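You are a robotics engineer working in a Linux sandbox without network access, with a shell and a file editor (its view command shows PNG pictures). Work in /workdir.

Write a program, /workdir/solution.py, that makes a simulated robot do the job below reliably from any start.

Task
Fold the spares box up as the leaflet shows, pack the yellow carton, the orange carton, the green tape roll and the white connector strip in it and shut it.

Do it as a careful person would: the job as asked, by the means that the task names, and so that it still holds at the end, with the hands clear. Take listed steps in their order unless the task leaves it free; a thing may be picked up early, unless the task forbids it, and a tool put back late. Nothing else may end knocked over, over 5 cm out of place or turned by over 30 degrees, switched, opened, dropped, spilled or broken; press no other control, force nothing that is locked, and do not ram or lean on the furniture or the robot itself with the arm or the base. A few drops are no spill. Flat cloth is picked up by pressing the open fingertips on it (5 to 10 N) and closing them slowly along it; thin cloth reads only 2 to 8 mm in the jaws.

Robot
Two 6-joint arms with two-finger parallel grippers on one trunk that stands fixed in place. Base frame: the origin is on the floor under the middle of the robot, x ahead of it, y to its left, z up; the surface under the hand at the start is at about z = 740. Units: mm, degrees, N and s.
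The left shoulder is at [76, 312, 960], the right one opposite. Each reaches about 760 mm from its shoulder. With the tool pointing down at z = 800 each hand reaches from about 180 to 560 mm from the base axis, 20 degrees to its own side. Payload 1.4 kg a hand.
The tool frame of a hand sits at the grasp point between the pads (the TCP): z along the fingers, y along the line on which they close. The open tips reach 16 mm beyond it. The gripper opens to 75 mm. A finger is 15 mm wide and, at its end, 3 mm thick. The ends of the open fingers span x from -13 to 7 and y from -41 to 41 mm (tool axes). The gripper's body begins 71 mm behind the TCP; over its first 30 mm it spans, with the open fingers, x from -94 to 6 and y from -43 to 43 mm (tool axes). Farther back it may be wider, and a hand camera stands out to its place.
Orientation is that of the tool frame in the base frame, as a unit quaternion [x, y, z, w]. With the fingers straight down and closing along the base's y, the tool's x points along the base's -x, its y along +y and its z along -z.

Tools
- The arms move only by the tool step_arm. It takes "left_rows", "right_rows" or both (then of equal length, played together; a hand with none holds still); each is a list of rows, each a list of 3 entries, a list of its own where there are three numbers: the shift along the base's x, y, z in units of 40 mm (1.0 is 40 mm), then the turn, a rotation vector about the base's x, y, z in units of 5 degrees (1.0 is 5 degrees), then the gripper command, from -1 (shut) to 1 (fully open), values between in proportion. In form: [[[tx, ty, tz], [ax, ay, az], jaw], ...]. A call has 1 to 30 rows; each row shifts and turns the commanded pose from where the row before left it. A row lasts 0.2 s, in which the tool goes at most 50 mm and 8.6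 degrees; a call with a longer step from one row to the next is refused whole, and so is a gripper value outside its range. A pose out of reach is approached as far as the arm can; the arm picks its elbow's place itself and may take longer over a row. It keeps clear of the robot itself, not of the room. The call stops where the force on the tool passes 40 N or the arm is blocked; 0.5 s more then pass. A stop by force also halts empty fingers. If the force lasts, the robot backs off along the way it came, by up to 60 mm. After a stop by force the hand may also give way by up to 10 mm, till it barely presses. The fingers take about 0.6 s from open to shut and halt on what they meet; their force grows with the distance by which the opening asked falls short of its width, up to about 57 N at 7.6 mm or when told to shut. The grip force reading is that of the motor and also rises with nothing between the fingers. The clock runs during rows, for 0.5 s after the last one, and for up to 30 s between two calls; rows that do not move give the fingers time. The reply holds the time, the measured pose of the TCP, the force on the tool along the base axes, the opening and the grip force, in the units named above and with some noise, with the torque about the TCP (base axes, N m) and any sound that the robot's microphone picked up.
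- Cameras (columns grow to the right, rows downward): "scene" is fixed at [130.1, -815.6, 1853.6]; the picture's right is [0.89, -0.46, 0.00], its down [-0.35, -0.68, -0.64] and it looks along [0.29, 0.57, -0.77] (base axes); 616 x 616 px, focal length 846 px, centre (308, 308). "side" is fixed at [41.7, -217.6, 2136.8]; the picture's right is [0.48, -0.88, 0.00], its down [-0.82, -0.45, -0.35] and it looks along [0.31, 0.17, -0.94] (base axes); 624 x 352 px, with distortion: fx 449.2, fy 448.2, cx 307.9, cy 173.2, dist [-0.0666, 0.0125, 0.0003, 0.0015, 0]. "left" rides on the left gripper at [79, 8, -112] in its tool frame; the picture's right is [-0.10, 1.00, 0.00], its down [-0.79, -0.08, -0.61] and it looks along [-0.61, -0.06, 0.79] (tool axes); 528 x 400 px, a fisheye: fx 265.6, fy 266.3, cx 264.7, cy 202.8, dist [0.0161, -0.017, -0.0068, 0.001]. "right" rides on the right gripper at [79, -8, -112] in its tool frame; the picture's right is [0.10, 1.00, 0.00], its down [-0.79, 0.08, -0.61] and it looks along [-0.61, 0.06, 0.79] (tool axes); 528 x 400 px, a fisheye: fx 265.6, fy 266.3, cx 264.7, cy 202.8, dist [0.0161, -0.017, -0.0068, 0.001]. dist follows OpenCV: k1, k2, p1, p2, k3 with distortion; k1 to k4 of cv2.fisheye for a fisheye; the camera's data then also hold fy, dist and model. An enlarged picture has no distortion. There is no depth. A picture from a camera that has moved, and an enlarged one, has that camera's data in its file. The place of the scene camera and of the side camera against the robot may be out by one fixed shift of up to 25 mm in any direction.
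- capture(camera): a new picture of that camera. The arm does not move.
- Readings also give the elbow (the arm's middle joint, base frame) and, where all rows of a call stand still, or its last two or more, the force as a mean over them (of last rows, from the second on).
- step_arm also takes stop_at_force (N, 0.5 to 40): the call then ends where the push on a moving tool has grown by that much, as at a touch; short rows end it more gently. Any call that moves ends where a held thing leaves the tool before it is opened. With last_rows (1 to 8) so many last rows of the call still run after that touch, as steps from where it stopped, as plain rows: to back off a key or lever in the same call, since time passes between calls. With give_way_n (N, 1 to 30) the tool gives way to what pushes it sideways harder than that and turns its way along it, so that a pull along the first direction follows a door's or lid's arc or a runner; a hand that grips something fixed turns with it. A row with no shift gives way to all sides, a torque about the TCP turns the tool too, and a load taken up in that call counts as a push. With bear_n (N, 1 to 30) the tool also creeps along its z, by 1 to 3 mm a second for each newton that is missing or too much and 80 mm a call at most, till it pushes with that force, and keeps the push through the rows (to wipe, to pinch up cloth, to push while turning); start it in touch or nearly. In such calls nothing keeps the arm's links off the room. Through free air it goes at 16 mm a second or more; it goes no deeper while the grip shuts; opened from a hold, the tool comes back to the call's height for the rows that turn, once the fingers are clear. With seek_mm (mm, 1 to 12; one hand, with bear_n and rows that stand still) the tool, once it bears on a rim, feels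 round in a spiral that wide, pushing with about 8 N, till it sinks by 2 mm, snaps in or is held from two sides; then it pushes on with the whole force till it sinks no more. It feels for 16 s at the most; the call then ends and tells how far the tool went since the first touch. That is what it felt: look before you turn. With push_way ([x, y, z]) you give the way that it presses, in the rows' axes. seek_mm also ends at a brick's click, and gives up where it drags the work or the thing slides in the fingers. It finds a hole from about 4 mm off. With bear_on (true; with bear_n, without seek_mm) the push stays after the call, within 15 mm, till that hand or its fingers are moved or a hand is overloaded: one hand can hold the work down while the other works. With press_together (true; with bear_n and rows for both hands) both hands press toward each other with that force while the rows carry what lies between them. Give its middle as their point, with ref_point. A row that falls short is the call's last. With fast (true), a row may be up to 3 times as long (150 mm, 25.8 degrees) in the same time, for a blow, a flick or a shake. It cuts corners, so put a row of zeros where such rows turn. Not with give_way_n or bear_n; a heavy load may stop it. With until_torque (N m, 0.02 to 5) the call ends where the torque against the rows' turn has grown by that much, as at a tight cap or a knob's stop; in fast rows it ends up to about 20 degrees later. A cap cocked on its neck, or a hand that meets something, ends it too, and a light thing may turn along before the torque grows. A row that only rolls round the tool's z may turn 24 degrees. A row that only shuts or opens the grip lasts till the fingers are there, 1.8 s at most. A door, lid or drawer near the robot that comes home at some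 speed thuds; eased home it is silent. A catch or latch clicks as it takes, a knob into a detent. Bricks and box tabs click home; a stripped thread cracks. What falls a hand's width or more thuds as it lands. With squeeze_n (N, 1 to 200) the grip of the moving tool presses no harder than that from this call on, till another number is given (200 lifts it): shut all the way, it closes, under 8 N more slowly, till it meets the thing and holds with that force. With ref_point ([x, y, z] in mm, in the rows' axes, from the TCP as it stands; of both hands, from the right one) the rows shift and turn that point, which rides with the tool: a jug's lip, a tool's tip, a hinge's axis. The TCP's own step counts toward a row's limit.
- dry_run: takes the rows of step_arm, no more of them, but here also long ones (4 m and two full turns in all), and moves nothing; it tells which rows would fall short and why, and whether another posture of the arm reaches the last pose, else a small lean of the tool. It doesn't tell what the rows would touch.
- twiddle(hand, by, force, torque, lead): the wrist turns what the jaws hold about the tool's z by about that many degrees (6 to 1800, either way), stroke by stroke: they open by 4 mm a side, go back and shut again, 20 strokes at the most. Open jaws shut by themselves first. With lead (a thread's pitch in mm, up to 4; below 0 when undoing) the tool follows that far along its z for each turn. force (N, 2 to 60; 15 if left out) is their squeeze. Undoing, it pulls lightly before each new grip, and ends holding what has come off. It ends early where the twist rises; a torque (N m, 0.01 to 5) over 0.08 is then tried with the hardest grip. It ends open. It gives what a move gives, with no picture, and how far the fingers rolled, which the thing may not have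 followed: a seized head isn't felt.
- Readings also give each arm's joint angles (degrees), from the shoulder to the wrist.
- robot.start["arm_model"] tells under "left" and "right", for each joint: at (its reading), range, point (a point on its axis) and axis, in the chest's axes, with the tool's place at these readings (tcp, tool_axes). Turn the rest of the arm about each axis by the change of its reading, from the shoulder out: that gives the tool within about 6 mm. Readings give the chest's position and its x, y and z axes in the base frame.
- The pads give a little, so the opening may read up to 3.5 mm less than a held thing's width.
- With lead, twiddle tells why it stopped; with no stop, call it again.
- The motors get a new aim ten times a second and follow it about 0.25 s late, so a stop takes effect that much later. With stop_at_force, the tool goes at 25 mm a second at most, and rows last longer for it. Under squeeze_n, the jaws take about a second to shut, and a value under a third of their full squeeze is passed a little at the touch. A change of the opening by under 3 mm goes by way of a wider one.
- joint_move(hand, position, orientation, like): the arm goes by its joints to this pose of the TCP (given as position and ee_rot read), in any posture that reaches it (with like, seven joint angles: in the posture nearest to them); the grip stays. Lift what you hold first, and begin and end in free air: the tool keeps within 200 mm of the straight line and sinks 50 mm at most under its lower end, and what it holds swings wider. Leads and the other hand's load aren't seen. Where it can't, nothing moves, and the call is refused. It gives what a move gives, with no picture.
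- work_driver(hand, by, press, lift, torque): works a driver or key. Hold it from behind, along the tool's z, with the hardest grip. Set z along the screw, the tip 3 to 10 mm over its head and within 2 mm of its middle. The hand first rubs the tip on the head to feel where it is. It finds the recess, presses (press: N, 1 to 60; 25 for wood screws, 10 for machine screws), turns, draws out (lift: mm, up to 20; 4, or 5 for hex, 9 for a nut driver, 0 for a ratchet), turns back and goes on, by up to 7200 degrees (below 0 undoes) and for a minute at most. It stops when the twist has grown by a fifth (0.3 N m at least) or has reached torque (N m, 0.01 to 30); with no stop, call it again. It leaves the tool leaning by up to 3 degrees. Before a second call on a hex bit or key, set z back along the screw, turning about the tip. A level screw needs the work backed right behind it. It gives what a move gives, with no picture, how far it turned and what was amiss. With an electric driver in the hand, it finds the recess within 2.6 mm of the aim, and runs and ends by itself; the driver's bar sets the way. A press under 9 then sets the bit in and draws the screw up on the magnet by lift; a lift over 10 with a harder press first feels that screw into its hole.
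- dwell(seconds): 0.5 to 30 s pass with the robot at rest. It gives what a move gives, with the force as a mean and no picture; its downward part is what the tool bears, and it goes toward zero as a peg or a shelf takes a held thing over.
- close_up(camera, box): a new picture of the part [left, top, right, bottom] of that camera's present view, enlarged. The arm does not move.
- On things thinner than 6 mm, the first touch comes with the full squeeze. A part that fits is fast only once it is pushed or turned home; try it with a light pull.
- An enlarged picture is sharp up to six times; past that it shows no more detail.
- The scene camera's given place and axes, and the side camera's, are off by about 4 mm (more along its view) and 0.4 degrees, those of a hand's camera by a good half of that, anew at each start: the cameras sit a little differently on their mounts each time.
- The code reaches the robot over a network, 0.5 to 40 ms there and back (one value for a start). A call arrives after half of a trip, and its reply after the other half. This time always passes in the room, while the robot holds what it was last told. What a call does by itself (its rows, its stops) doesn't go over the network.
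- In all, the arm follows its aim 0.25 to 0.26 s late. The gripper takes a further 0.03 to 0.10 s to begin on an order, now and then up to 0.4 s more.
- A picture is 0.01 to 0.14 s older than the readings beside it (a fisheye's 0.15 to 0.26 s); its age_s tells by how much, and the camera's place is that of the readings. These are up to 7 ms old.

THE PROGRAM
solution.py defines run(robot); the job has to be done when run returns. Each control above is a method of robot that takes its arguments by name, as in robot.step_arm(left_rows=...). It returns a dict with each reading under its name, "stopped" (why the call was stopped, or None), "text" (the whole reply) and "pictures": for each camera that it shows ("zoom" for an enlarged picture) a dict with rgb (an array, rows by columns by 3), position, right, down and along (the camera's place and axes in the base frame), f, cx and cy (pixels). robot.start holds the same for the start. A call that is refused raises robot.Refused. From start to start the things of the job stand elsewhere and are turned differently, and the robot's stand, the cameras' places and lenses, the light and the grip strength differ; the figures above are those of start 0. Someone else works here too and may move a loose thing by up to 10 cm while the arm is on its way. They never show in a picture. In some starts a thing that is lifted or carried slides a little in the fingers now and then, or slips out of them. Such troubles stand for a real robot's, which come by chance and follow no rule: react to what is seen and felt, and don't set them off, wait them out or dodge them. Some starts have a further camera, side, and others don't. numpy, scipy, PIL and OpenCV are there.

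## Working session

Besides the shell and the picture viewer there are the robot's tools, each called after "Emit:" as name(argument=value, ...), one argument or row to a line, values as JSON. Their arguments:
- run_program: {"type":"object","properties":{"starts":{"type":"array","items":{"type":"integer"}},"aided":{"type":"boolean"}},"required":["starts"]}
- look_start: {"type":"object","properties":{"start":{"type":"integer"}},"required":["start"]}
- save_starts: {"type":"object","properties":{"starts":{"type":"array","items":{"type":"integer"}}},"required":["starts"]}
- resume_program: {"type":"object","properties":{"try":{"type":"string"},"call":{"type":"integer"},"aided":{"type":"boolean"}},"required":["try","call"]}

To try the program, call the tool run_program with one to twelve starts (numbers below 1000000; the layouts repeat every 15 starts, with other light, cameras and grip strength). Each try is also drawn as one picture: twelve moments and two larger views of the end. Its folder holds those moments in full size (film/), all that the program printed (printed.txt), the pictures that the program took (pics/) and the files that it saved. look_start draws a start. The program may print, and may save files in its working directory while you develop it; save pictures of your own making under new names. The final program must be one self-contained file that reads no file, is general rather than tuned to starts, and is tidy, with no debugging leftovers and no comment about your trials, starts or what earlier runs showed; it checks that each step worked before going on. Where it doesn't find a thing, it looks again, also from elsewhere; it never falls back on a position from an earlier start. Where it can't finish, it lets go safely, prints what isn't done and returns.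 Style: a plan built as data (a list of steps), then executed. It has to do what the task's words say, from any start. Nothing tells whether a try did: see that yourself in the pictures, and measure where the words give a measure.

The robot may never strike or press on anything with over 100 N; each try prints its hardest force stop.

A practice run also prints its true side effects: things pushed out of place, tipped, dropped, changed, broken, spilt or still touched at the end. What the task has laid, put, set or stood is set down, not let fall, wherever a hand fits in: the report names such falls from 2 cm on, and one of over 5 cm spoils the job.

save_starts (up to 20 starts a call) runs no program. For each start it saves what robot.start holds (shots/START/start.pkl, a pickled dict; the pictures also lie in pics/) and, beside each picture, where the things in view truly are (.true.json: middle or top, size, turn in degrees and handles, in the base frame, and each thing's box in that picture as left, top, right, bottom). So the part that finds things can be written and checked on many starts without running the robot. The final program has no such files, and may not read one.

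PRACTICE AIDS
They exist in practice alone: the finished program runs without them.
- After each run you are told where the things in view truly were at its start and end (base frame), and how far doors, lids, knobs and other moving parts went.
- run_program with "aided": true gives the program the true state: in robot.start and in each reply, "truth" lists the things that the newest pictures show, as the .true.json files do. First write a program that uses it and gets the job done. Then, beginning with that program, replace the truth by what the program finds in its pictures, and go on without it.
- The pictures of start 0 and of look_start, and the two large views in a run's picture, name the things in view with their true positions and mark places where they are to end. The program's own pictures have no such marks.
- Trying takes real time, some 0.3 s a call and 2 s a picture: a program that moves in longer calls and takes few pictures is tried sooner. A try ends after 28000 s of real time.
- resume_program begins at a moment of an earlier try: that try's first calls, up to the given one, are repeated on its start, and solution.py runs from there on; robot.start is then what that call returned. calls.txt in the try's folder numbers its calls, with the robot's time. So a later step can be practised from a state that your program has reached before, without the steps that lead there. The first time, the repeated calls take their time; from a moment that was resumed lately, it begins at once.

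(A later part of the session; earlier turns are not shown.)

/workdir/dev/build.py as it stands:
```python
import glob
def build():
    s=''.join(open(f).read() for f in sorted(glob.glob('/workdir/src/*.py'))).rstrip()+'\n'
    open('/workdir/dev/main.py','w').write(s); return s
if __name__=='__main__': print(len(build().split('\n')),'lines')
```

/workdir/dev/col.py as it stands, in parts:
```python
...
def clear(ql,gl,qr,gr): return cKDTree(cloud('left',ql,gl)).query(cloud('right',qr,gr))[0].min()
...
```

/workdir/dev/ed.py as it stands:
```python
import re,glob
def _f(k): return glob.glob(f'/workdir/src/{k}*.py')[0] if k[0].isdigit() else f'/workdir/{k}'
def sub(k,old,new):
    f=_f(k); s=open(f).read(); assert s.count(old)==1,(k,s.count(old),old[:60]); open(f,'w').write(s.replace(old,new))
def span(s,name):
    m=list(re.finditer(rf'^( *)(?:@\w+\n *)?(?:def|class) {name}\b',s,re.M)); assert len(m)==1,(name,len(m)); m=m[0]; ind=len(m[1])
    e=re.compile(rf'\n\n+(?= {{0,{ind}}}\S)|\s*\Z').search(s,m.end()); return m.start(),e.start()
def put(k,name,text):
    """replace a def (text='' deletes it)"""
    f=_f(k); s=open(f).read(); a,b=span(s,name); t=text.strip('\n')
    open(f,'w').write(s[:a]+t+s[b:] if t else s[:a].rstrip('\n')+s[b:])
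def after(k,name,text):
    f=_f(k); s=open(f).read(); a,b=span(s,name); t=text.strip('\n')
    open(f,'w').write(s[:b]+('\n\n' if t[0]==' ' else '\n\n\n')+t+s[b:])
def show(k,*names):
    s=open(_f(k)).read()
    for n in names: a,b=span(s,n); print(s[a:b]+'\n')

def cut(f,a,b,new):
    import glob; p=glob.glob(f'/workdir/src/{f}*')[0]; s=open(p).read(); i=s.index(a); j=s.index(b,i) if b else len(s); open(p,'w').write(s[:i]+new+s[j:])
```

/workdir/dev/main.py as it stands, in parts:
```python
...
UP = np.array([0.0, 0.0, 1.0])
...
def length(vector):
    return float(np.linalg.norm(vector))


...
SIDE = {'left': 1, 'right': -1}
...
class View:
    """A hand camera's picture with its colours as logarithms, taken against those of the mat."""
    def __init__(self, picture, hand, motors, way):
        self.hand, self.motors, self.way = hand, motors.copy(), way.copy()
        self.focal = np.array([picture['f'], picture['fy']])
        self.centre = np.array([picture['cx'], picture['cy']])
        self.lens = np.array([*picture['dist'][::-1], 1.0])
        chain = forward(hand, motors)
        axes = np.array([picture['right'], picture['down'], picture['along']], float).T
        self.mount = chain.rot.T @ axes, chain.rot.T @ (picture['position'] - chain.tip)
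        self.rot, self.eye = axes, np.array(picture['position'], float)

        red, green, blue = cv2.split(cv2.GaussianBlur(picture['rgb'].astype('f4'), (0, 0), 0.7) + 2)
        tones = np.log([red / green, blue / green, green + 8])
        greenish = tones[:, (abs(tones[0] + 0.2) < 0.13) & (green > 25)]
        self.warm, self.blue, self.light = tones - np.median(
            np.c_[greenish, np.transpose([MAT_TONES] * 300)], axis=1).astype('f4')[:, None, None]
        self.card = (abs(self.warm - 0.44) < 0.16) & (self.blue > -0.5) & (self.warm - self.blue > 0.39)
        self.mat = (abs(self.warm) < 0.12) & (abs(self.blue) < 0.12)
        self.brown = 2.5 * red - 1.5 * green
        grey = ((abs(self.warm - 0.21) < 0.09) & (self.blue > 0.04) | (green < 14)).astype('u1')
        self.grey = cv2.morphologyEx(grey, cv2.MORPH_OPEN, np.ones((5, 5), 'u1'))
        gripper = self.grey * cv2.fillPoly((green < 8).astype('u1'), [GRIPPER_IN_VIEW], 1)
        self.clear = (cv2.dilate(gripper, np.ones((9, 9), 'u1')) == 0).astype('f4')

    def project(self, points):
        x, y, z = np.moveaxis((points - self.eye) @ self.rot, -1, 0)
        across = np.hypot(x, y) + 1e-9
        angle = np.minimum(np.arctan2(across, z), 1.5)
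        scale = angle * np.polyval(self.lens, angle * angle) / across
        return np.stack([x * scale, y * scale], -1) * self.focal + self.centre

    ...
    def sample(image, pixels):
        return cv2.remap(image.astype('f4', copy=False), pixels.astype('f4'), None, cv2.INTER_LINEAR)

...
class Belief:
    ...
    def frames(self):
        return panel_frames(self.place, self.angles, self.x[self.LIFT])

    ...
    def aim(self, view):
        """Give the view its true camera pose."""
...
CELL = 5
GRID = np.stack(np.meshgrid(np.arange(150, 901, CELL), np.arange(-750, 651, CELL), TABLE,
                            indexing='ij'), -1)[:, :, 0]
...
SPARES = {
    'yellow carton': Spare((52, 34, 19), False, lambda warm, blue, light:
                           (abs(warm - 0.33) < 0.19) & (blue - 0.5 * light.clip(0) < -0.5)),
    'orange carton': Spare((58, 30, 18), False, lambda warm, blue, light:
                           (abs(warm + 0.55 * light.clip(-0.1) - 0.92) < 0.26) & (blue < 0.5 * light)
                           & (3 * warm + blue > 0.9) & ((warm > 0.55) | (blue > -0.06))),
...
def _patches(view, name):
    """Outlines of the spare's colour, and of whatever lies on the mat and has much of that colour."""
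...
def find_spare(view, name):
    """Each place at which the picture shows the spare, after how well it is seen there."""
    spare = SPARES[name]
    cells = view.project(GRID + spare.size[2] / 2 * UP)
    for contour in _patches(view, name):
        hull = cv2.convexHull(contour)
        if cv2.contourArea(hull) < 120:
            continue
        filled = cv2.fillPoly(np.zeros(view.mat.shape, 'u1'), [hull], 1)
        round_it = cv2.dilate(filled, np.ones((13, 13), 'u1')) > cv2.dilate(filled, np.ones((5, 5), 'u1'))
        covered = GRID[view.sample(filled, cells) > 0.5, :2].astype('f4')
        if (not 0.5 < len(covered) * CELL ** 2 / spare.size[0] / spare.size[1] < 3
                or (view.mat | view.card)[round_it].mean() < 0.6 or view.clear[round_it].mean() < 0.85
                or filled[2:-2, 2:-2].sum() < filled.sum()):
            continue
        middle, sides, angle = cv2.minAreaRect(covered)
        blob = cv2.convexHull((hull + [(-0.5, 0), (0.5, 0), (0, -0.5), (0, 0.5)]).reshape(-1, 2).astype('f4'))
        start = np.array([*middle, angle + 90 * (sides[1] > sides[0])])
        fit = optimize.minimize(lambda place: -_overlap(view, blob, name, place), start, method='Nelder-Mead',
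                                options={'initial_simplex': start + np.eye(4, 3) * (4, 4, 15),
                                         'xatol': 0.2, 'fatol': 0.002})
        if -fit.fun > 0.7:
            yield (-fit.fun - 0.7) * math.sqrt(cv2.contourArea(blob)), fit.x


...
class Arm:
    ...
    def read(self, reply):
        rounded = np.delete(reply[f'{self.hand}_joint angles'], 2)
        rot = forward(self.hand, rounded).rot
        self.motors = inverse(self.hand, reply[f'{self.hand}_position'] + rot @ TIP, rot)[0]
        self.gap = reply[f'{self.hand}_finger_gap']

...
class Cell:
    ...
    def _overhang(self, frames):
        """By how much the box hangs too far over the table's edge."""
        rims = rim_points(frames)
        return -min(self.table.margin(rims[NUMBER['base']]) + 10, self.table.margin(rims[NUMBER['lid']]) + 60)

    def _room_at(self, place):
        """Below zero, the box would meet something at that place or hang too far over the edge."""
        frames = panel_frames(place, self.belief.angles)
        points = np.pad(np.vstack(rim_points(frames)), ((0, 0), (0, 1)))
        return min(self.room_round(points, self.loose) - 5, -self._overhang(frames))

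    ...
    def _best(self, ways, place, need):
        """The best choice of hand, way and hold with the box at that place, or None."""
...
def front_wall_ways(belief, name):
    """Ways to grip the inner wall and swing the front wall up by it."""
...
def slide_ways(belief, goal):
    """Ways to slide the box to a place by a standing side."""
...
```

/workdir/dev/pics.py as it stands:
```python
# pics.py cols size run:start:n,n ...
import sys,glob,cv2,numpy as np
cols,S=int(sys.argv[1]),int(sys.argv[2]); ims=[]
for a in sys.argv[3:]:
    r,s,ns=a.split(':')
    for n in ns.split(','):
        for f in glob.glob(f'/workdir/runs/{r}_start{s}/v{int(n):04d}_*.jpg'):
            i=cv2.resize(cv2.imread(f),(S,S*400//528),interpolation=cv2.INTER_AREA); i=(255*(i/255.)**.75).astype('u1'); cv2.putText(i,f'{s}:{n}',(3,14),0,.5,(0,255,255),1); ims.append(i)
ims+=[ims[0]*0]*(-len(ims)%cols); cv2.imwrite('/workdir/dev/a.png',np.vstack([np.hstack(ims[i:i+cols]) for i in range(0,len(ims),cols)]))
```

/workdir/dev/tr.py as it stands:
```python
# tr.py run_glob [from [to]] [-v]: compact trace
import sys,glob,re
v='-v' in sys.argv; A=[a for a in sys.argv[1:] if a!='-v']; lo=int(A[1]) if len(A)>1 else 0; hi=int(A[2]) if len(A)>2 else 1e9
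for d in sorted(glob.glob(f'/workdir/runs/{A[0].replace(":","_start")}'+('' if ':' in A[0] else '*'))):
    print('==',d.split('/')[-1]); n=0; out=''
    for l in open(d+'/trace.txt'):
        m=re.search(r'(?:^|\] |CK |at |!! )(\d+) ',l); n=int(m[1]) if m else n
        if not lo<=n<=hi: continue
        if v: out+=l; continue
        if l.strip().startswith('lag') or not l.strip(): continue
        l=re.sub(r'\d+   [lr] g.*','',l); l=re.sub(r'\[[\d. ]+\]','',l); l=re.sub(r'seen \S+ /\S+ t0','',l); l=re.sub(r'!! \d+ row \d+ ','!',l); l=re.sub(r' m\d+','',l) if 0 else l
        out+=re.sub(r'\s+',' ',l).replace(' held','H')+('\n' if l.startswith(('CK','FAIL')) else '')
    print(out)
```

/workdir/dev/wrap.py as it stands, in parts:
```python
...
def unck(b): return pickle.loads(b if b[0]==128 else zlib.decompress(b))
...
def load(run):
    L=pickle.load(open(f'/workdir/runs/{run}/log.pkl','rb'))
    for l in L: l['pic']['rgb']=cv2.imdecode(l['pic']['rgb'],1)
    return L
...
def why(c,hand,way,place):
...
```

```bash
cd /workdir/dev; sed -n 86,122p ../runs/115_start1/trace.txt | cut -c1-200; echo; grep -n -A22 "step 8" ../runs/115_start13/trace.txt | cut -c1-200; cat ../src/75_pack.py
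```

```text
[r pick orang t270 l34 s0] 572 False gap 74.9 0,0,0 / 428,148,-177 z749 t0 [r pick orang t90 l34 s0] 576 False gap 74.9 0,0,0 / 428,148,-177 z749 t0    NOFIT 579 [0. 0.]
[r pick orang t90 l34 s0] 582 False gap 74.9 0,0,0 / 428,148,-177 z749 t0    NOFIT 585 [0. 0.]
[r pick orang t90 l34 s0] 588 False gap 74.9 0,0,0 / 428,148,-177 z749 t0    NOFIT 590 [0. 0.]
   NOFIT 593 [0. 0.]
[r pick orang t90 l34 s0] 596 False gap 74.9 0,0,0 / 428,148,-177 z749 t0    NOFIT 598 [0. 0.]
   NOFIT 601 [0. 0.]
[r pick orang t270 l34 s0] 604 False gap 74.9 0,0,0 / 428,148,-177 z749 t0    NOFIT 606 [0. 0.]
   NOFIT 610 [0. 0.]
[r pick orang t270 l34 s0] 613 False gap 74.9 0,0,0 / 428,148,-177 z749 t0    NOFIT 615 [0. 0.]
   NOFIT 618 [0. 0.]
[r pick orang t90 l34 s0] 621 False gap 74.9 0,0,0 / 428,148,-177 z749 t0    NOFIT 623 [0. 0.]
   NOFIT 626 [0. 0.]
[r pick orang t90 l34 s0] 629 False gap 74.9 0,0,0 / 428,148,-177 z749 t0    NOFIT 631 [0. 0.]
   NOFIT 634 [0. 0.]
[r pick orang t270 l34 s0] 637 False gap 74.9 0,0,0 / 428,148,-177 z749 t0    NOFIT 640 [0. 0.]
[r pick orang t270 l34 s0] 643 False gap 74.9 0,0,0 / 428,148,-177 z749 t0    NOFIT 645 [0. 0.]
   NOFIT 648 [0. 0.]
[r pick orang t90 l34 s0] 651 False gap 74.9 0,0,0 / 428,148,-177 z749 t0    NOFIT 653 [0. 0.]
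   NOFIT 656 [0. 0.]
[r pick orang t270 l34 s0] 659 False gap 74.9 0,0,0 / 428,148,-177 z749 t0    NOFIT 661 [0. 0.]
   NOFIT 664 [0. 0.]
[r pick orang t90 l34 s0] 667 False gap 74.9 0,0,0 / 428,148,-177 z749 t0    NOFIT 669 [0. 0.]
   NOFIT 672 [0. 0.]
[r pick orang t270 l34 s0] 675 False gap 74.9 0,0,0 / 428,148,-177 z749 t0    NOFIT 677 [0. 0.]
   NOFIT 680 [0. 0.]
[r pick orang t90 l34 s0] 683 False gap 74.9 0,0,0 / 428,148,-177 z749 t0 
FAILED at 683 the spares do not stay in the hand
689 seen 378,-331,-3 /376,-334,-4 t0 lf=59/? [210.6 259.6]
   NOFIT 696 [0. 0.]
[r pick orang t180 l34 s0] 709 True gap 28.9 440,157,4 / 398,144,-176 z770 t2 -> box 36,34,180 717 418,-297,176 / 392,-302,176 z752 t0
[l pick yello t270 l46 s0] 729 True gap 51.1 669,60,246 / 647,64,-114 z768 t0 -> table 280,35,0 736 280,35,0 / 283,26,180 z749 t0
[r pick yello t270 l0 s0] 746 True gap 51.5 281,36,180 / 280,25,179 z785 t1 -> box -48,-18,90 754 330,-344,87 / 322,-348,87 z752 t0
CK 760 step 9
[r slide 317,-178,4 m20] 765   r g44/0N(-4,-1,-1) | g2/54N(-5,1,0) | g44/0N(-3,3,1)
   NOFIT 767 [  1.  147.9]
   NOFIT 767 [ 20.9 154.7]
767 seen 315,-179,4 /316,-182,4 t0 l=0/? [167.4 230.3]

90:CK 528 step 8
91-[l pick white t180 l34 s0] 538 False gap 40.5 633,120,135 / 596,95,131 z748 t0 [l pick yello t270 l0 s0] 545 True gap 51.4 413,278,62 / 421,277,61 z787 t1 -> box -36,-38,180 554 470,38,0 / 480,31,0
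92-[l pick white t180 l24 s0] 565 True gap 19.0 587,98,132 / 580,111,131 z773 t2 -> box 36,-38,0 572 400,41,-181 / 408,38,177 z751 t0
93-[l pick green t30 l0 s0] 590 False gap 66.5 534,282,102 / 567,281,-76 z749 t0 [l pick green t0 l0 s0] 599 True gap 46.9 553,282,83 / 560,281,-76 z783 t2 -> box 36,46,240 608 395,-42,59 / 404,-37,-1
94-[l pick orang t0 l24 s0] 619 True gap 28.9 329,177,53 / 323,166,53 z787 t1 -> box -36,34,180 627 469,-33,-1 / 477,-35,-2 z752 t0
95-CK 629 step 9
96-[r bw m52]    NOFIT 634 [ 71.2 188.2]
97-
98-FAILED at 634 the base is not to be seen
99-640 seen 434,3,-181 /441,2,178 t0 bw=0/0 l=0/? lf=61/? [244.7 295.5]
100-[r bw m45]    NOFIT 645 [ 60.2 183.8]
101-
102-FAILED at 645 the base is not to be seen
103-651 seen 435,3,-181 /441,2,178 t0 bw=0/0 l=0/? lf=61/? [247.  294.8]
104-[r bw m52] 677   r g2/51N(-1,-2,-1) l-0 lf61 | g2/51N(1,-3,-1) bw0 l-0 lf61 | g2/51N(0,1,1)F2,1,3 l8 lf61 | g2/51N(2,-1,3)F1,1,3 l24 lf61 | g30/0N(0,-2,1) l12 lf61 | g34/0N(3,-2,-11) l11 lf61
105-680 seen 430,-4,-180 /439,0,178 t0 bw=16/23 l=22/11 lf=61/61 [230.8 325.2]
106-CK 680 step 10
107-[r bw m20] 735   r g0/38N(1,-3,-5) l11 lf61 | g0/39N(1,-3,-1) l11 lf61 | g0/39N(0,2,-1) bw50 l24 | g0/39N(0,0,3)F0,-2,2 bw90 l22 | g17/0N(-1,-2,0) bw53 l14 | g17/0N(0,3,2)F0,-2,1 bw90 l19 | g74/0N
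108-739 seen 441,8,-182 /444,5,177 t0 bw=84/88 l=97/95 lf=85/85 [ 98.  103.2]
109-CK 739 step 11
110-CK 740 step 12


# ---------------------------------------------------------------- carrying the spares

# The hand's turn against the spare, its lean about the line of the jaws, and how far short of the
# spare's middle it grips.
Grip = namedtuple('Grip', 'hand name turn lean short')
SQUEEZE = {'squeeze_n': 25}


def grip_width(grip):
    return SPARES[grip.name].size[grip.turn % 180 != 90]


def grip_pose(grip, place, play, above=0):
    """The hand round a spare at the place, with so much play between them."""
    rot = rz(place[2] + grip.turn)
    tip = np.array([*place[:2], TABLE + 3.5 + 8 * sin(grip.lean) + above]) - grip.short * rot[:, 0]
    return Pose(tip, rot @ ry(-grip.lean) @ DOWN, np.clip(grip_width(grip) + play, 0, JAW_OPEN))


def sighting_pose(grip, place):
    """A pose near the grip from which the camera sees the whole spare."""
    pose = grip_pose(grip, place, JAW_OPEN)
    return pose._replace(tip=pose.tip - pose.rot @ (25, 0, 60))


def open_grips(cell, name, box, need=1):
    """The grips that a hand can take on a loose spare with the box at a place, each after its merit."""
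    place, frames, round_ = cell.loose[name], panel_frames(box, cell.belief.angles), SPARES[name].round
    for hand, angle, lean, short in itertools.product(SIDE, range(0, 360, 30 if round_ else 90),
                                                      (0, 12, 24, 34, 41, 46), (0, 16)):
        grip = Grip(hand, name, angle, lean, short)
        if not short or lean > 40 and angle % 180 == 0 and not round_:
            sweep = cell.sweep(hand, [grip_pose(grip, place, 20), sighting_pose(grip, place)], frames, [name], need)
            if sweep and cell.can_leave(hand, sighting_pose(grip, place)):
                yield min(sweep[0], 15) - (lean + grip_width(grip) + short) / 4 - 5 * cell.letdowns[grip], grip


def places_in_box(cell, name):
    """Free places for a spare, clear of where the wings and the flap go in, each after its merit."""
    for place in itertools.product((-48, -36, -18, 0, 18, 36, 48), (-38, -28, -18, 6, 34, 46), range(0, 360, 30)):
        rim = spare_rim(name, place)
        across = abs(rim[:, 0]).max()
        room = min([12] + [clearance(spare_balls(name, place), spare_balls(*other)) for other in cell.packed.items()])
        if across < 76 and abs(rim[:, 1] - 7).max() < 63 and room > 4:
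            yield (abs(place[0]) + abs(place[1] - 7) - np.ptp(rim[:, 1]) / 3 + 3 * (room - max(across, 67)),
                   np.array(place))


def places_between_hands(cell, name):
    """Free places on the table that both hands reach, each after its merit."""
    others = {other: place for other, place in cell.loose.items() if other != name}
    for x, y in itertools.product(range(280, 561, 35), range(-210, 281, 35)):
        ball = np.array([[x, y, TABLE + 5, 35]])
        room = min(cell.room_round(ball, others), panel_clearance(cell.belief.frames(), ball).min(),
                   cell.table.margin(ball) - 20, 45)
        if room > 15 and length(cell.loose[name][:2] - (x, y)) > 30:
            for angle in range(0, 360, 30):
                yield room / 2 - math.hypot(x - 60, abs(y) + 300) / 3, np.array([x, y, angle])


def best_carry(cell, into_box):
    """The best grip and goal for one of the loose spares, or None."""
    box, frames, options = cell.belief.place * into_box, cell.belief.frames(), []
    for name in cell.loose:
        goals = list((places_in_box if into_box else places_between_hands)(cell, name))
        options += [(merit + worth, grip, goal) for merit, grip in open_grips(cell, name, cell.belief.place)
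                    for worth, goal in goals if grip.lean < 40 or not into_box]
    for _, grip, goal in sorted(options, key=lambda option: -option[0]):
        poses = (placed(grip_pose(grip, goal, 14, above - TABLE), box) for above in (CARD, 70))
        sweep = cell.sweep(grip.hand, poses, frames, [grip.name], 6)
        others = {name: place for name, place in cell.spares(cell.belief.place).items() if name != grip.name}
        if sweep and cell.room_round(sweep[1], others) > 1:
            return grip, goal, into_box
    return None


def holds(arm, grip):
    return abs(arm.gap - grip_width(grip)) < 7


def pick_up(cell, grip):
    """Take a spare. False if it lies elsewhere by now or does not come into the grip."""
    arm, place = cell.arms[grip.hand], cell.loose[grip.name]
    cell.arms[OTHER[grip.hand]].park()
    arm.travel(sighting_pose(grip, place))
    view = cell.picture(grip.hand)
    cell.belief.aim(view)
    cell.forget_spare(grip.name)
    cell.note_spares([view])
    shift = cell.loose.get(grip.name, place + 100) - place
    shift[2] = 0 if SPARES[grip.name].round else wrap(2 * shift[2]) / 2
    if length(shift) > 20:
        return False
    place = place + shift
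    arm.work(drawn_back(grip_pose(grip, place, 20), 26))
    arm.settle()
    arm.work(grip_pose(grip, place, 20), speed=40)
    arm.work(*[grip_pose(grip, place, -JAW_OPEN)] * 5, **SQUEEZE)
    cell.handled.add(grip.name)
    taken = holds(arm, grip)
    pose = arm.goal if taken else grip_pose(grip, place, 20)
    arm.move(pose, drawn_back(pose, 40), speed=60)
    return taken and holds(arm, grip)


def set_down(cell, grip, goal, into_box):
    """Carry the held spare to a place in the box or on the table, and let go of it there."""
    arm = cell.arms[grip.hand]

    def at(play, above):
        return placed(grip_pose(grip, goal, play, above + CARD * into_box - TABLE), cell.belief.place * into_box)

    arm.travel(at(-JAW_OPEN, 67))
    if into_box:
        cell.belief.expect_place(cell.belief.place, 8)
        if not cell.look(grip.hand):
            raise Failed('the box is not under the hand')
    arm.work(at(-JAW_OPEN, 26), speed=60)
    arm.settle()
    arm.work(at(-JAW_OPEN, -2), speed=30)
    cell.forget_spare(grip.name)
    arm.work(*[at(14, -1)] * 3, at(14, 67), speed=60)


def find_again(cell, hand, place):
    """Look for the spares that are not accounted for: round the place first, then everywhere."""
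    def views():
        for roll in (0, 80, -80):
            point = np.array([*place[:2], TABLE])
            rot = rz(bearing(hand, point) + roll) @ DOWN
            with contextlib.suppress(Failed):
                pose = raised(hand, Pose(point - 45 * rot[:, 0], rot, JAW_OPEN), cell.safe_height())
                if cell.room_for(hand, pose) > 5:
                    cell.arms[hand].travel(pose)
                    yield cell.picture(hand)
        for user in (hand, OTHER[hand]):
            yield from cell.overview(user)

    for view in views():
        cell.belief.update(view)
        cell.note_spares([view])
        missing = [name for name in SPARES if name not in cell.spares(cell.belief.place)]
        if not missing:
            return
    raise Failed(f'the {missing[0]} is not to be seen')
```

```bash
cd /workdir/dev; python3 pics.py 3 500 115:1:572,576,579 115:13:632,634,645; ls ../runs/115_start13/v06[2-5]*; sed -n 84,86p ../runs/115_start1/trace.txt | cut -c1-300
```

```text
../runs/115_start13/v0621_l.jpg
../runs/115_start13/v0629_l.jpg
../runs/115_start13/v0632_l.jpg
../runs/115_start13/v0634_r.jpg
../runs/115_start13/v0640_l.jpg
../runs/115_start13/v0643_l.jpg
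../runs/115_start13/v0645_r.jpg
../runs/115_start13/v0651_l.jpg
../runs/115_start13/v0654_l.jpg
../runs/115_start13/v0656_r.jpg
[r pick green t300 l24 s0]    !! 526  ['right hand out of reach, approached as far as the arm can: row 23 (row 23: the arm would meet the other arm; short by 12.0 mm and 1.0 degrees)']
535 False gap 67.4 296,203,95 / 327,225,103 z749 t0 [r pick green t330 l24 s0] 537 False gap 74.9 324,239,124 / 327,225,103 z749 t0 [r pick green t300 l34 s0] 546 True gap 46.7 324,236,129 / 334,205,94 z774 t1 -> box -36,46,150 555 346,-280,146 / 345,-275,117 z752 t0
[r pick orang t270 l34 s0] 572 False gap 74.9 0,0,0 / 428,148,-177 z749 t0 [r pick orang t90 l34 s0] 576 False gap 74.9 0,0,0 / 428,148,-177 z749 t0    NOFIT 579 [0. 0.]
```

View /workdir/dev/a.png

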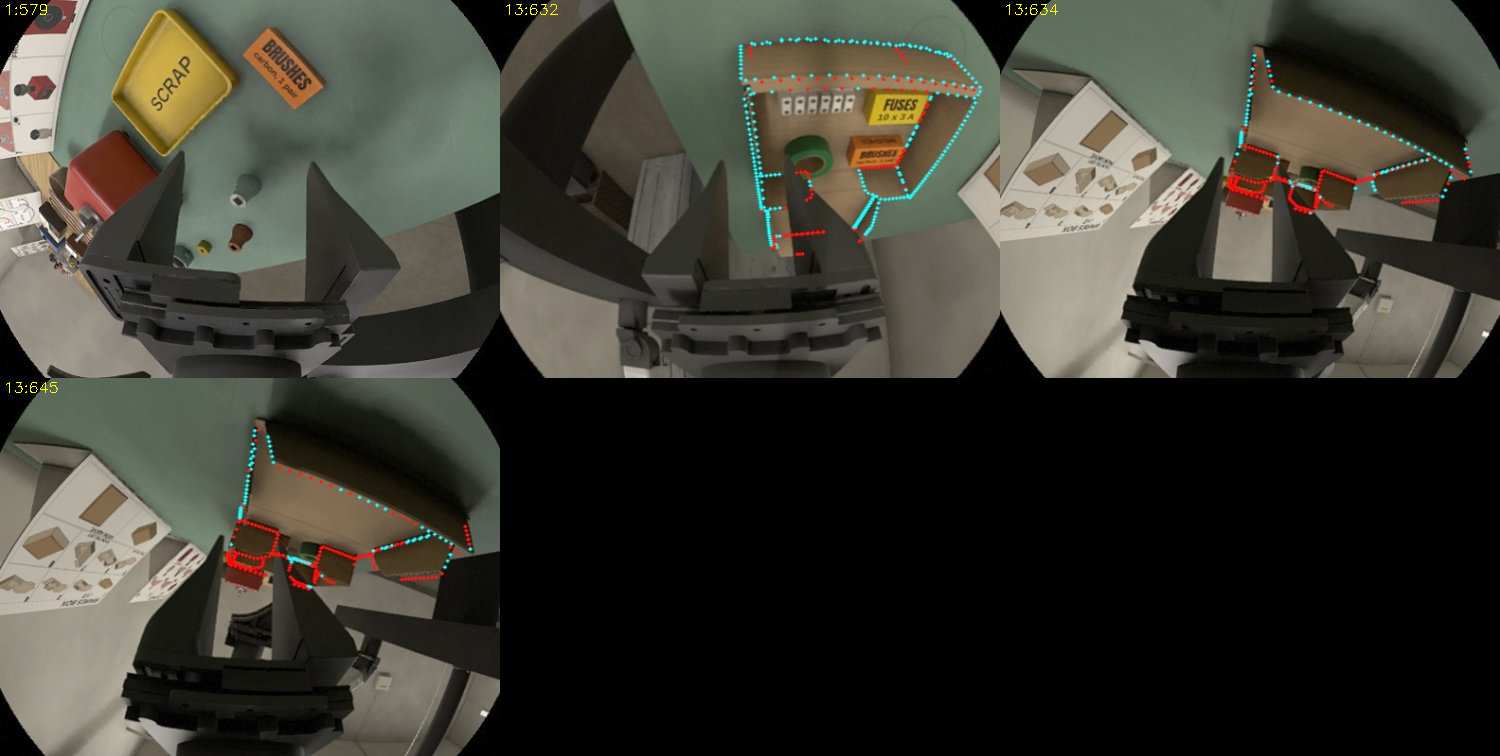

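```bash
cd /workdir/dev; export OMP_NUM_THREADS=1 OPENBLAS_NUM_THREADS=1; python3 - <<'EOF'
from wrap import *
import main
L=load('115_start1'); ims=[]
for l in L:
  if l['n'] in (572,576):
    v=View(l['pic'],l['hand'],l['motors'],l['way']); B=pickle.loads(l['belief']); B.aim(v)
    name='orange carton'
    m=SPARES[name].coloured(v.warm,v.blue,v.light)
    im=l['pic']['rgb'][...,::-1].copy(); i2=im.copy(); i2[m]=(255,0,255); i2[v.clear==0]=(0,255,0); i2[v.card&~m]=(255,0,0); ims.append(np.vstack([im,i2]))
    print(list(find_spare(v,name)))
    p=v.project(np.array([440,157,758.])).astype(int); print(p,[np.round(np.median(t[p[1]-8:p[1]+8,p[0]-20:p[0]+20]),2) for t in (v.warm,v.blue,v.light)])
cv2.imwrite('a.png',np.hstack(ims))
EOF
```

```text
[]
[240 105] [np.float32(0.76), np.float32(-0.49), np.float32(-0.59)]
[]
[233 119] [np.float32(0.78), np.float32(-0.56), np.float32(-0.5)]
```

View /workdir/dev/a.png

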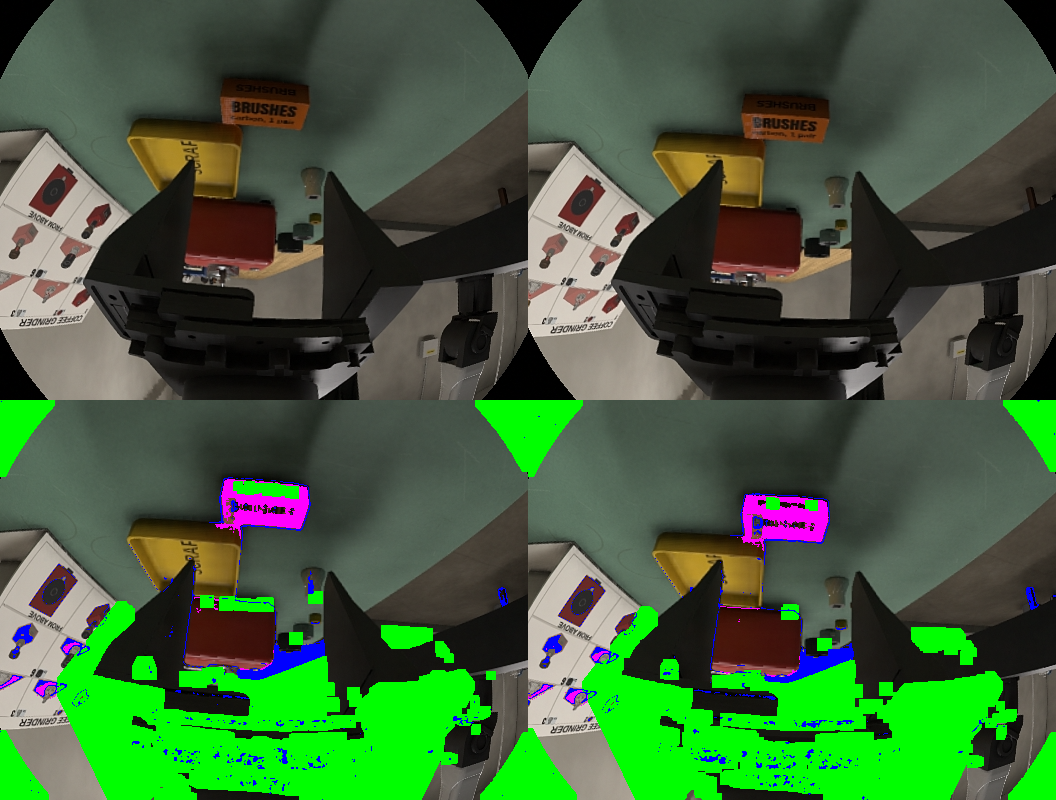

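```bash
cd /workdir/dev; export OMP_NUM_THREADS=1 OPENBLAS_NUM_THREADS=1; cat sp.py; python3 - <<'EOF'
from wrap import *
import main
L=load('115_start1'); ims=[]
for l in L:
  if l['n'] in (572,576):
    view=View(l['pic'],l['hand'],l['motors'],l['way']); B=pickle.loads(l['belief']); B.aim(view)
    name='orange carton';spare = SPARES[name]
    cells = view.project(GRID + spare.size[2] / 2 * UP)
    for contour in main._patches(view, name):
        hull = cv2.convexHull(contour)
        if cv2.contourArea(hull) < 120: continue
        filled = cv2.fillPoly(np.zeros(view.mat.shape, 'u1'), [hull], 1)
        round_it = cv2.dilate(filled, np.ones((13, 13), 'u1')) > cv2.dilate(filled, np.ones((5, 5), 'u1'))
        covered = GRID[view.sample(filled, cells) > 0.5, :2].astype('f4')
        print(hull.mean(0),len(covered) * CELL ** 2 / spare.size[0] / spare.size[1],(view.mat | view.card)[round_it].mean(),view.clear[round_it].mean())
EOF
```

```text
# sp.py runs... : spare finder against the truth; odd crops in a.png
import sys,glob; sys.path.insert(0,'/workdir/dev')
import build; build.build()
from wrap import *
crops=[]; N=[0,0,0]; E=[]
def crop(l,q,t):
    im=cv2.copyMakeBorder(l['pic']['rgb'][...,::-1],60,60,60,60,0); x,y=np.clip(q,0,(527,399)).astype(int); c=im[y:y+120,x:x+120].copy(); cv2.putText(c,t,(1,10),0,.36,(0,255,255)); crops.append(c)
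for pat in sys.argv[1:]:
  for run in sorted(glob.glob(f'/workdir/runs/{pat}*')):
    run=os.path.basename(run); L=load(run); ck=pickle.load(open(f'/workdir/runs/{run}/ck.pkl','rb')); B0=unck(ck[min(ck)])[0].belief if ck else None; del ck
    for l in L:
        B=pickle.loads(l['belief']); B=B0 if not B.place.any() else B
        if B is None or not l['truth']: continue
        v=View(l['pic'],l['hand'],l['motors'],l['way']); B.aim(v)
        for n in SPARES:
            t=l['truth'].get(n); hit=False
            for q,p in find_spare(v,n):
                if q<=3: continue
                if t and length(p[:2]-t['centre'][:2])<35: hit=True; N[0]+=1; E.append(p[:2]-t['centre'][:2])
                else: N[1]+=1; crop(l,v.project(np.array([*p[:2],750])),'F%s %s:%d q%d'%(n[0],run[:3],l['n'],q))
            if t and not hit:
                r=v.project(spare_rim(n,[*t['centre'][:2],t['yaw']])+(t['centre'][2]-740)*UP)
                if t['centre'][2]<756 and v.sample(v.clear,r[None]).min()>.9 and length(v.eye-t['centre'])<330: N[2]+=1; crop(l,r.mean(0),'m%s %s:%d'%(n[0],run[:3],l['n']))
print('hits,false,missed',N,np.std(E,0))
crops=sorted(crops,key=lambda c:0)[:60]; crops+=[crops[0]*0]*(-len(crops)%12)
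cv2.imwrite('/workdir/dev/a.png',np.vstack([np.hstack(crops[i:i+12]) for i in range(0,len(crops),12)]))
[[267.6 111.9]] 1.3074712643678161 0.4824074074074074 0.7722222
[[271.3 126. ]] 1.1350574712643677 0.4690265486725664 0.9457965
[[219.  124.7]] 0.14367816091954025 0.35096153846153844 1.0
```

```bash
cd /workdir/dev; export OMP_NUM_THREADS=1 OPENBLAS_NUM_THREADS=1; cp -r ../src /tmp/src_bak6; time python3 sp.py 115; python3 - <<'EOF'
from ed import *
sub('40',"""        gripper = self.grey * cv2.fillPoly((green < 8).astype('u1'), [GRIPPER_IN_VIEW], 1)
""","""        corners = cv2.circle((green < 8).astype('u1'), self.centre.astype(int), 230, 0, -1)
        gripper = self.grey * cv2.fillPoly(corners, [GRIPPER_IN_VIEW], 1)
""")
sub('45',"""        round_it = cv2.dilate(filled, np.ones((13, 13), 'u1')) > cv2.dilate(filled, np.ones((5, 5), 'u1'))
""","""        close, wide = (cv2.dilate(filled, np.ones((size + 8, size + 8), 'u1'))
                       > cv2.dilate(filled, np.ones((size, size), 'u1')) for size in (5, 21))
""")
sub('45',"""                or (view.mat | view.card)[round_it].mean() < 0.6 or view.clear[round_it].mean() < 0.85
                or filled[2:-2, 2:-2].sum() < filled.sum()):""","""                or max((view.mat | view.card)[ring].mean() for ring in (close, wide)) < 0.6
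                or view.clear[close].mean() < 0.85 or filled[2:-2, 2:-2].sum() < filled.sum()):""")
EOF
python3 sp.py 115
```

```text
hits,false,missed [596, 1, 67] [7.2 6.4]
hits,false,missed [603, 1, 62] [7.2 6.4]
real	0m23.463s
user	0m23.212s
sys	0m0.784s
```

View /workdir/dev/a.png

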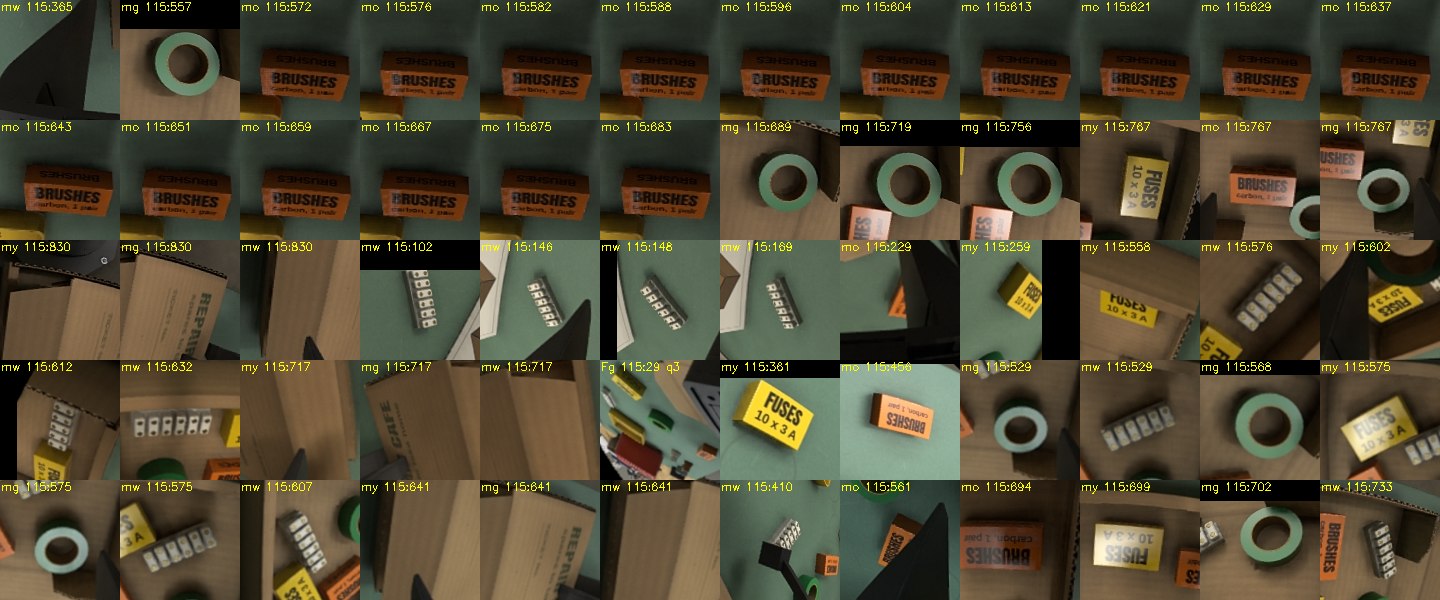

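```bash
cd /workdir/dev; export OMP_NUM_THREADS=1 OPENBLAS_NUM_THREADS=1; cat > /tmp/dbg.py <<'EOF'
import sys; sys.path.insert(0,'/workdir/dev')
from wrap import *
import main
def dbg(run,items):
 L=load(run)
 for l in L:
  for n,k in items:
   if l['n']==n:
    view=View(l['pic'],l['hand'],l['motors'],l['way']); B=pickle.loads(l['belief']); B.aim(view)
    name=[s for s in SPARES if s[0]==k][0];spare = SPARES[name]
    t=l['truth'][name]; p=view.project(np.array([*t['centre'][:2],t['centre'][2]+9]))
    cells = view.project(GRID + spare.size[2] / 2 * UP); print(run,n,name,p)
    for contour in main._patches(view, name):
        hull = cv2.convexHull(contour)
        if cv2.contourArea(hull) < 120 or length(hull.mean(0)[0]-p)>70: continue
        filled = cv2.fillPoly(np.zeros(view.mat.shape, 'u1'), [hull], 1)
        close, wide = (cv2.dilate(filled, np.ones((size + 8, size + 8), 'u1'))> cv2.dilate(filled, np.ones((size, size), 'u1')) for size in (5, 21))
        covered = GRID[view.sample(filled, cells) > 0.5, :2].astype('f4')
        print('  ',hull.mean(0),'area %.2f ring %.2f %.2f clear %.2f'%(len(covered) * CELL ** 2 / spare.size[0] / spare.size[1],(view.mat | view.card)[close].mean(),(view.mat | view.card)[wide].mean(),view.clear[close].mean()),['%.2f'%np.median(x[wide]) for x in (view.warm,view.blue,view.light)],['%.2f'%np.median(x[filled>0]) for x in (view.warm,view.blue,view.light)])
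    print('  ',list(find_spare(view,name)))
EOF
python3 - <<'EOF'
exec(open('/tmp/dbg.py').read())
dbg('115_start1',[(572,'o'),(576,'o'),(557,'g'),(689,'g')])
dbg('115_start13',[(146,'w'),(169,'w'),(576,'w')])
dbg('115_start6',[(361,'y'),(456,'o'),(529,'g'),(529,'w')])
EOF
```

```text
115_start1 557 green tape roll [344.2  31.1]
   [[363.1  55.2]] area 0.07 ring 0.70 0.84 clear 1.00 ['0.41', '-0.12', '0.16'] ['-0.09', '-0.08', '0.47']
   [[325.7  25.3]] area 0.19 ring 0.86 0.94 clear 1.00 ['0.41', '-0.13', '-0.26'] ['-0.10', '-0.10', '0.37']
   []
115_start1 572 orange carton [259.4  98.8]
   [[267.6 111.9]] area 1.31 ring 0.48 0.57 clear 1.00 ['0.04', '-0.03', '-0.43'] ['0.82', '-0.77', '-0.50']
   []
115_start1 576 orange carton [252.2 113.5]
   [[271.3 126. ]] area 1.14 ring 0.47 0.47 clear 1.00 ['0.61', '-0.48', '-0.38'] ['0.82', '-0.76', '-0.49']
   [[219.  124.7]] area 0.14 ring 0.35 0.31 clear 1.00 ['0.62', '-0.72', '-0.67'] ['0.80', '-0.62', '-0.30']
   []
115_start1 689 green tape roll [328.6 104.5]
   [[325.6 116.7]] area 0.51 ring 0.88 0.86 clear 1.00 ['0.41', '-0.13', '0.13'] ['0.05', '-0.15', '0.24']
   []
115_start13 146 white connector strip [142.8 169.1]
   [[149.8 165.5]] area 1.56 ring 0.97 0.82 clear 1.00 ['-0.02', '-0.01', '0.06'] ['0.19', '0.04', '0.14']
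   [[151.  163.5]] area 1.35 ring 0.99 0.84 clear 1.00 ['-0.02', '-0.01', '0.06'] ['0.19', '0.04', '0.12']
   [(np.float64(2.194570236174683), array([641.7, 116.2, 135.3]))]
115_start13 169 white connector strip [133.7 177.1]
   [[140.1 174.4]] area 1.71 ring 1.00 1.00 clear 1.00 ['-0.01', '-0.01', '0.02'] ['0.20', '0.05', '0.05']
   [[ 70.9 171.9]] area 136.31 ring 0.55 0.61 clear 0.57 ['0.00', '-0.00', '-0.00'] ['0.22', '0.08', '0.30']
   [[141.8 175.5]] area 1.56 ring 1.00 1.00 clear 1.00 ['-0.01', '-0.01', '0.02'] ['0.20', '0.05', '-0.06']
   [(np.float64(1.658830367491604), array([643.2, 120.8, 139.6])), (np.float64(0.41990652645047966), array([641.2, 120.7, 135.1]))]
115_start13 576 white connector strip [323.   67.9]
   [[323.8  65.6]] area 1.00 ring 0.97 0.95 clear 1.00 ['0.43', '-0.23', '-0.95'] ['0.25', '0.04', '-0.00']
   [(np.float64(2.352855680686535), array([402.2,  44. ,  -3.6]))]
115_start6 361 yellow carton [333.   43.6]
   [[318.1  37.6]] area 1.30 ring 1.00 1.00 clear 1.00 ['0.01', '0.00', '0.01'] ['0.36', '-1.05', '0.29']
   [[315.1  35.2]] area 1.32 ring 1.00 1.00 clear 1.00 ['0.01', '0.00', '0.01'] ['0.36', '-1.04', '0.28']
   []
115_start6 456 orange carton [428.7  58. ]
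   []
115_start6 529 green tape roll [286.9 173.4]
   []
115_start6 529 white connector strip [276.3  98.2]
   [[272.1 104.5]] area 0.94 ring 0.93 1.00 clear 1.00 ['0.42', '-0.15', '-0.30'] ['0.27', '0.03', '-0.02']
   [(np.float64(1.865957915990502), array([ 459.8, -168.5,   39.2]))]
```

```bash
cd /workdir/dev; export OMP_NUM_THREADS=1 OPENBLAS_NUM_THREADS=1; python3 tr.py 115:4 | cut -c1-200 | head -16; python3 - <<'EOF'
from wrap import *
c,_=unck(pickle.load(open(f'/workdir/runs/115_start4/ck.pkl','rb'))[240])
print(c.belief.place,c.belief.angles,c.holder,c._room_at(c.belief.place),c._overhang(c.belief.frames()))
ways=front_wall_ways(c.belief,'front wall')
for h in SIDE:
  for w in ways[::4]: print(h,w.merit,why(c,h,w,c.belief.place))
start=c.belief.place
tightest = min(0, c._room_at(start) - 3)
steps = np.array(list(itertools.product(range(-160, 101, 20), range(-240, 241, 30), range(-48, 49, 8))))
n=Counter(); t=time.time()
for step in sorted(steps, key=lambda step: length(step * (1, 1, 2.5))):
    goal=start+step
    if c._room_at(goal)<0: continue
    n['room']+=1
    if not c._best(ways,goal,10): continue
    n['suits']+=1
    ok=all(c._room_at(place) >= tightest for place in np.linspace(start, goal, 8))
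    print(goal,ok,bool(c._best(slide_ways(c.belief, goal), start, 4)))
    if n['suits']>10: break
print(n,time.time()-t)
EOF
```

```text
== 115_start4
 NOFIT 4  NOFIT 16  NOFIT 19  NOFIT 21  NOFIT 25  NOFIT 23  NOFIT 11  NOFIT 13  NOFIT 9  NOFIT 4 26 survey 506,-162,167 /515,-170,167 t0 l=0/0 {'y': '477,228,41', 'o': '452,68,117', 'g': '588,177,196'
[r rs m91] 44 rs=15/16 [r rs m366] 56 rs=63/63 [r rs m438H] 71 rs=83/84 [r slide 474,-194,165 m20] 82 l=0/? [r ls m163] 101 ls=27/30 [r ls m245] 119 ls=57/58 [r ls m450H] 135 ls=85/85 CK 135 step 1 
[r lbe m-20H] 144 lbe=88/92 [r rbe m-20H] 153 rbe=91/91 [r slide 438,-219,169 m20] 165 l=0/? [r lfe m-51H] 177 lfe=73/74 [r slide 445,-236,213 m19]  NOFIT 187  NOFIT 187 187 l=0/? [r rfe m-46H] 200 rf
[r iw m118] 222 fw=0/0 wt=0/0 iw=14/17 [r iw m137] 240 fw=0/0 wt=0/-1 iw=24/27 CK 240 step 3 
FAILED at 240 there is no place for the box from which the step can be done 
246 fw=0/0 wt=0/-1 iw=24/27 FAILED at 246 there is no place for the box from which the step can be done 
252 fw=0/0 wt=0/-1 iw=25/27 FAILED at 252 there is no place for the box from which the step can be done 
UNDONE 4 there is no place for the box from which the step can be done 
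[ 447.2 -247.   211. ] [ 0.   0.  -0.  23.6 -0.   0.1  0.1 84.4 82.3 90.5 -0.1 86.6 72.9 89.1 -0. ] None 15.0 -15.0
left 70.0 l:shelf=23 l:shelf=27 l:q6=37 l:far=-122 l:far=-23
left 52.5 l:shelf=35 l:shelf=38 l:q6=38 l:far=-95 l:far=-23
left 35.0 l:q6=39 l:q6=39 l:q6=38 l:far=-64 l:far=-23
left 60.0 l:q6=27 l:q6=27 l:q6=27 l:far=-120 l:far=-20
left 42.5 l:q6=27 l:q6=27 l:q6=27 l:far=-93 l:far=-20
right 70.0 r:q4=17 r:q4=19 r:q4=26 r:q4=8 r:q4=29
right 52.5 r:q4=26 r:q4=28 r:q4=34 r:q4=20 r:q4=29
right 35.0 r:q4=33 r:q4=35 r:q4=39 r:q4=28 r:q4=29
right 60.0 r:q6=-31 r:q6=-32 r:q6=-36 r:q6=-19 r:q6=-54
right 42.5 r:q6=-39 r:q6=-40 r:q6=-44 r:q6=-30 r:q6=-54
Counter({'room': 273}) 4.484853267669678
```

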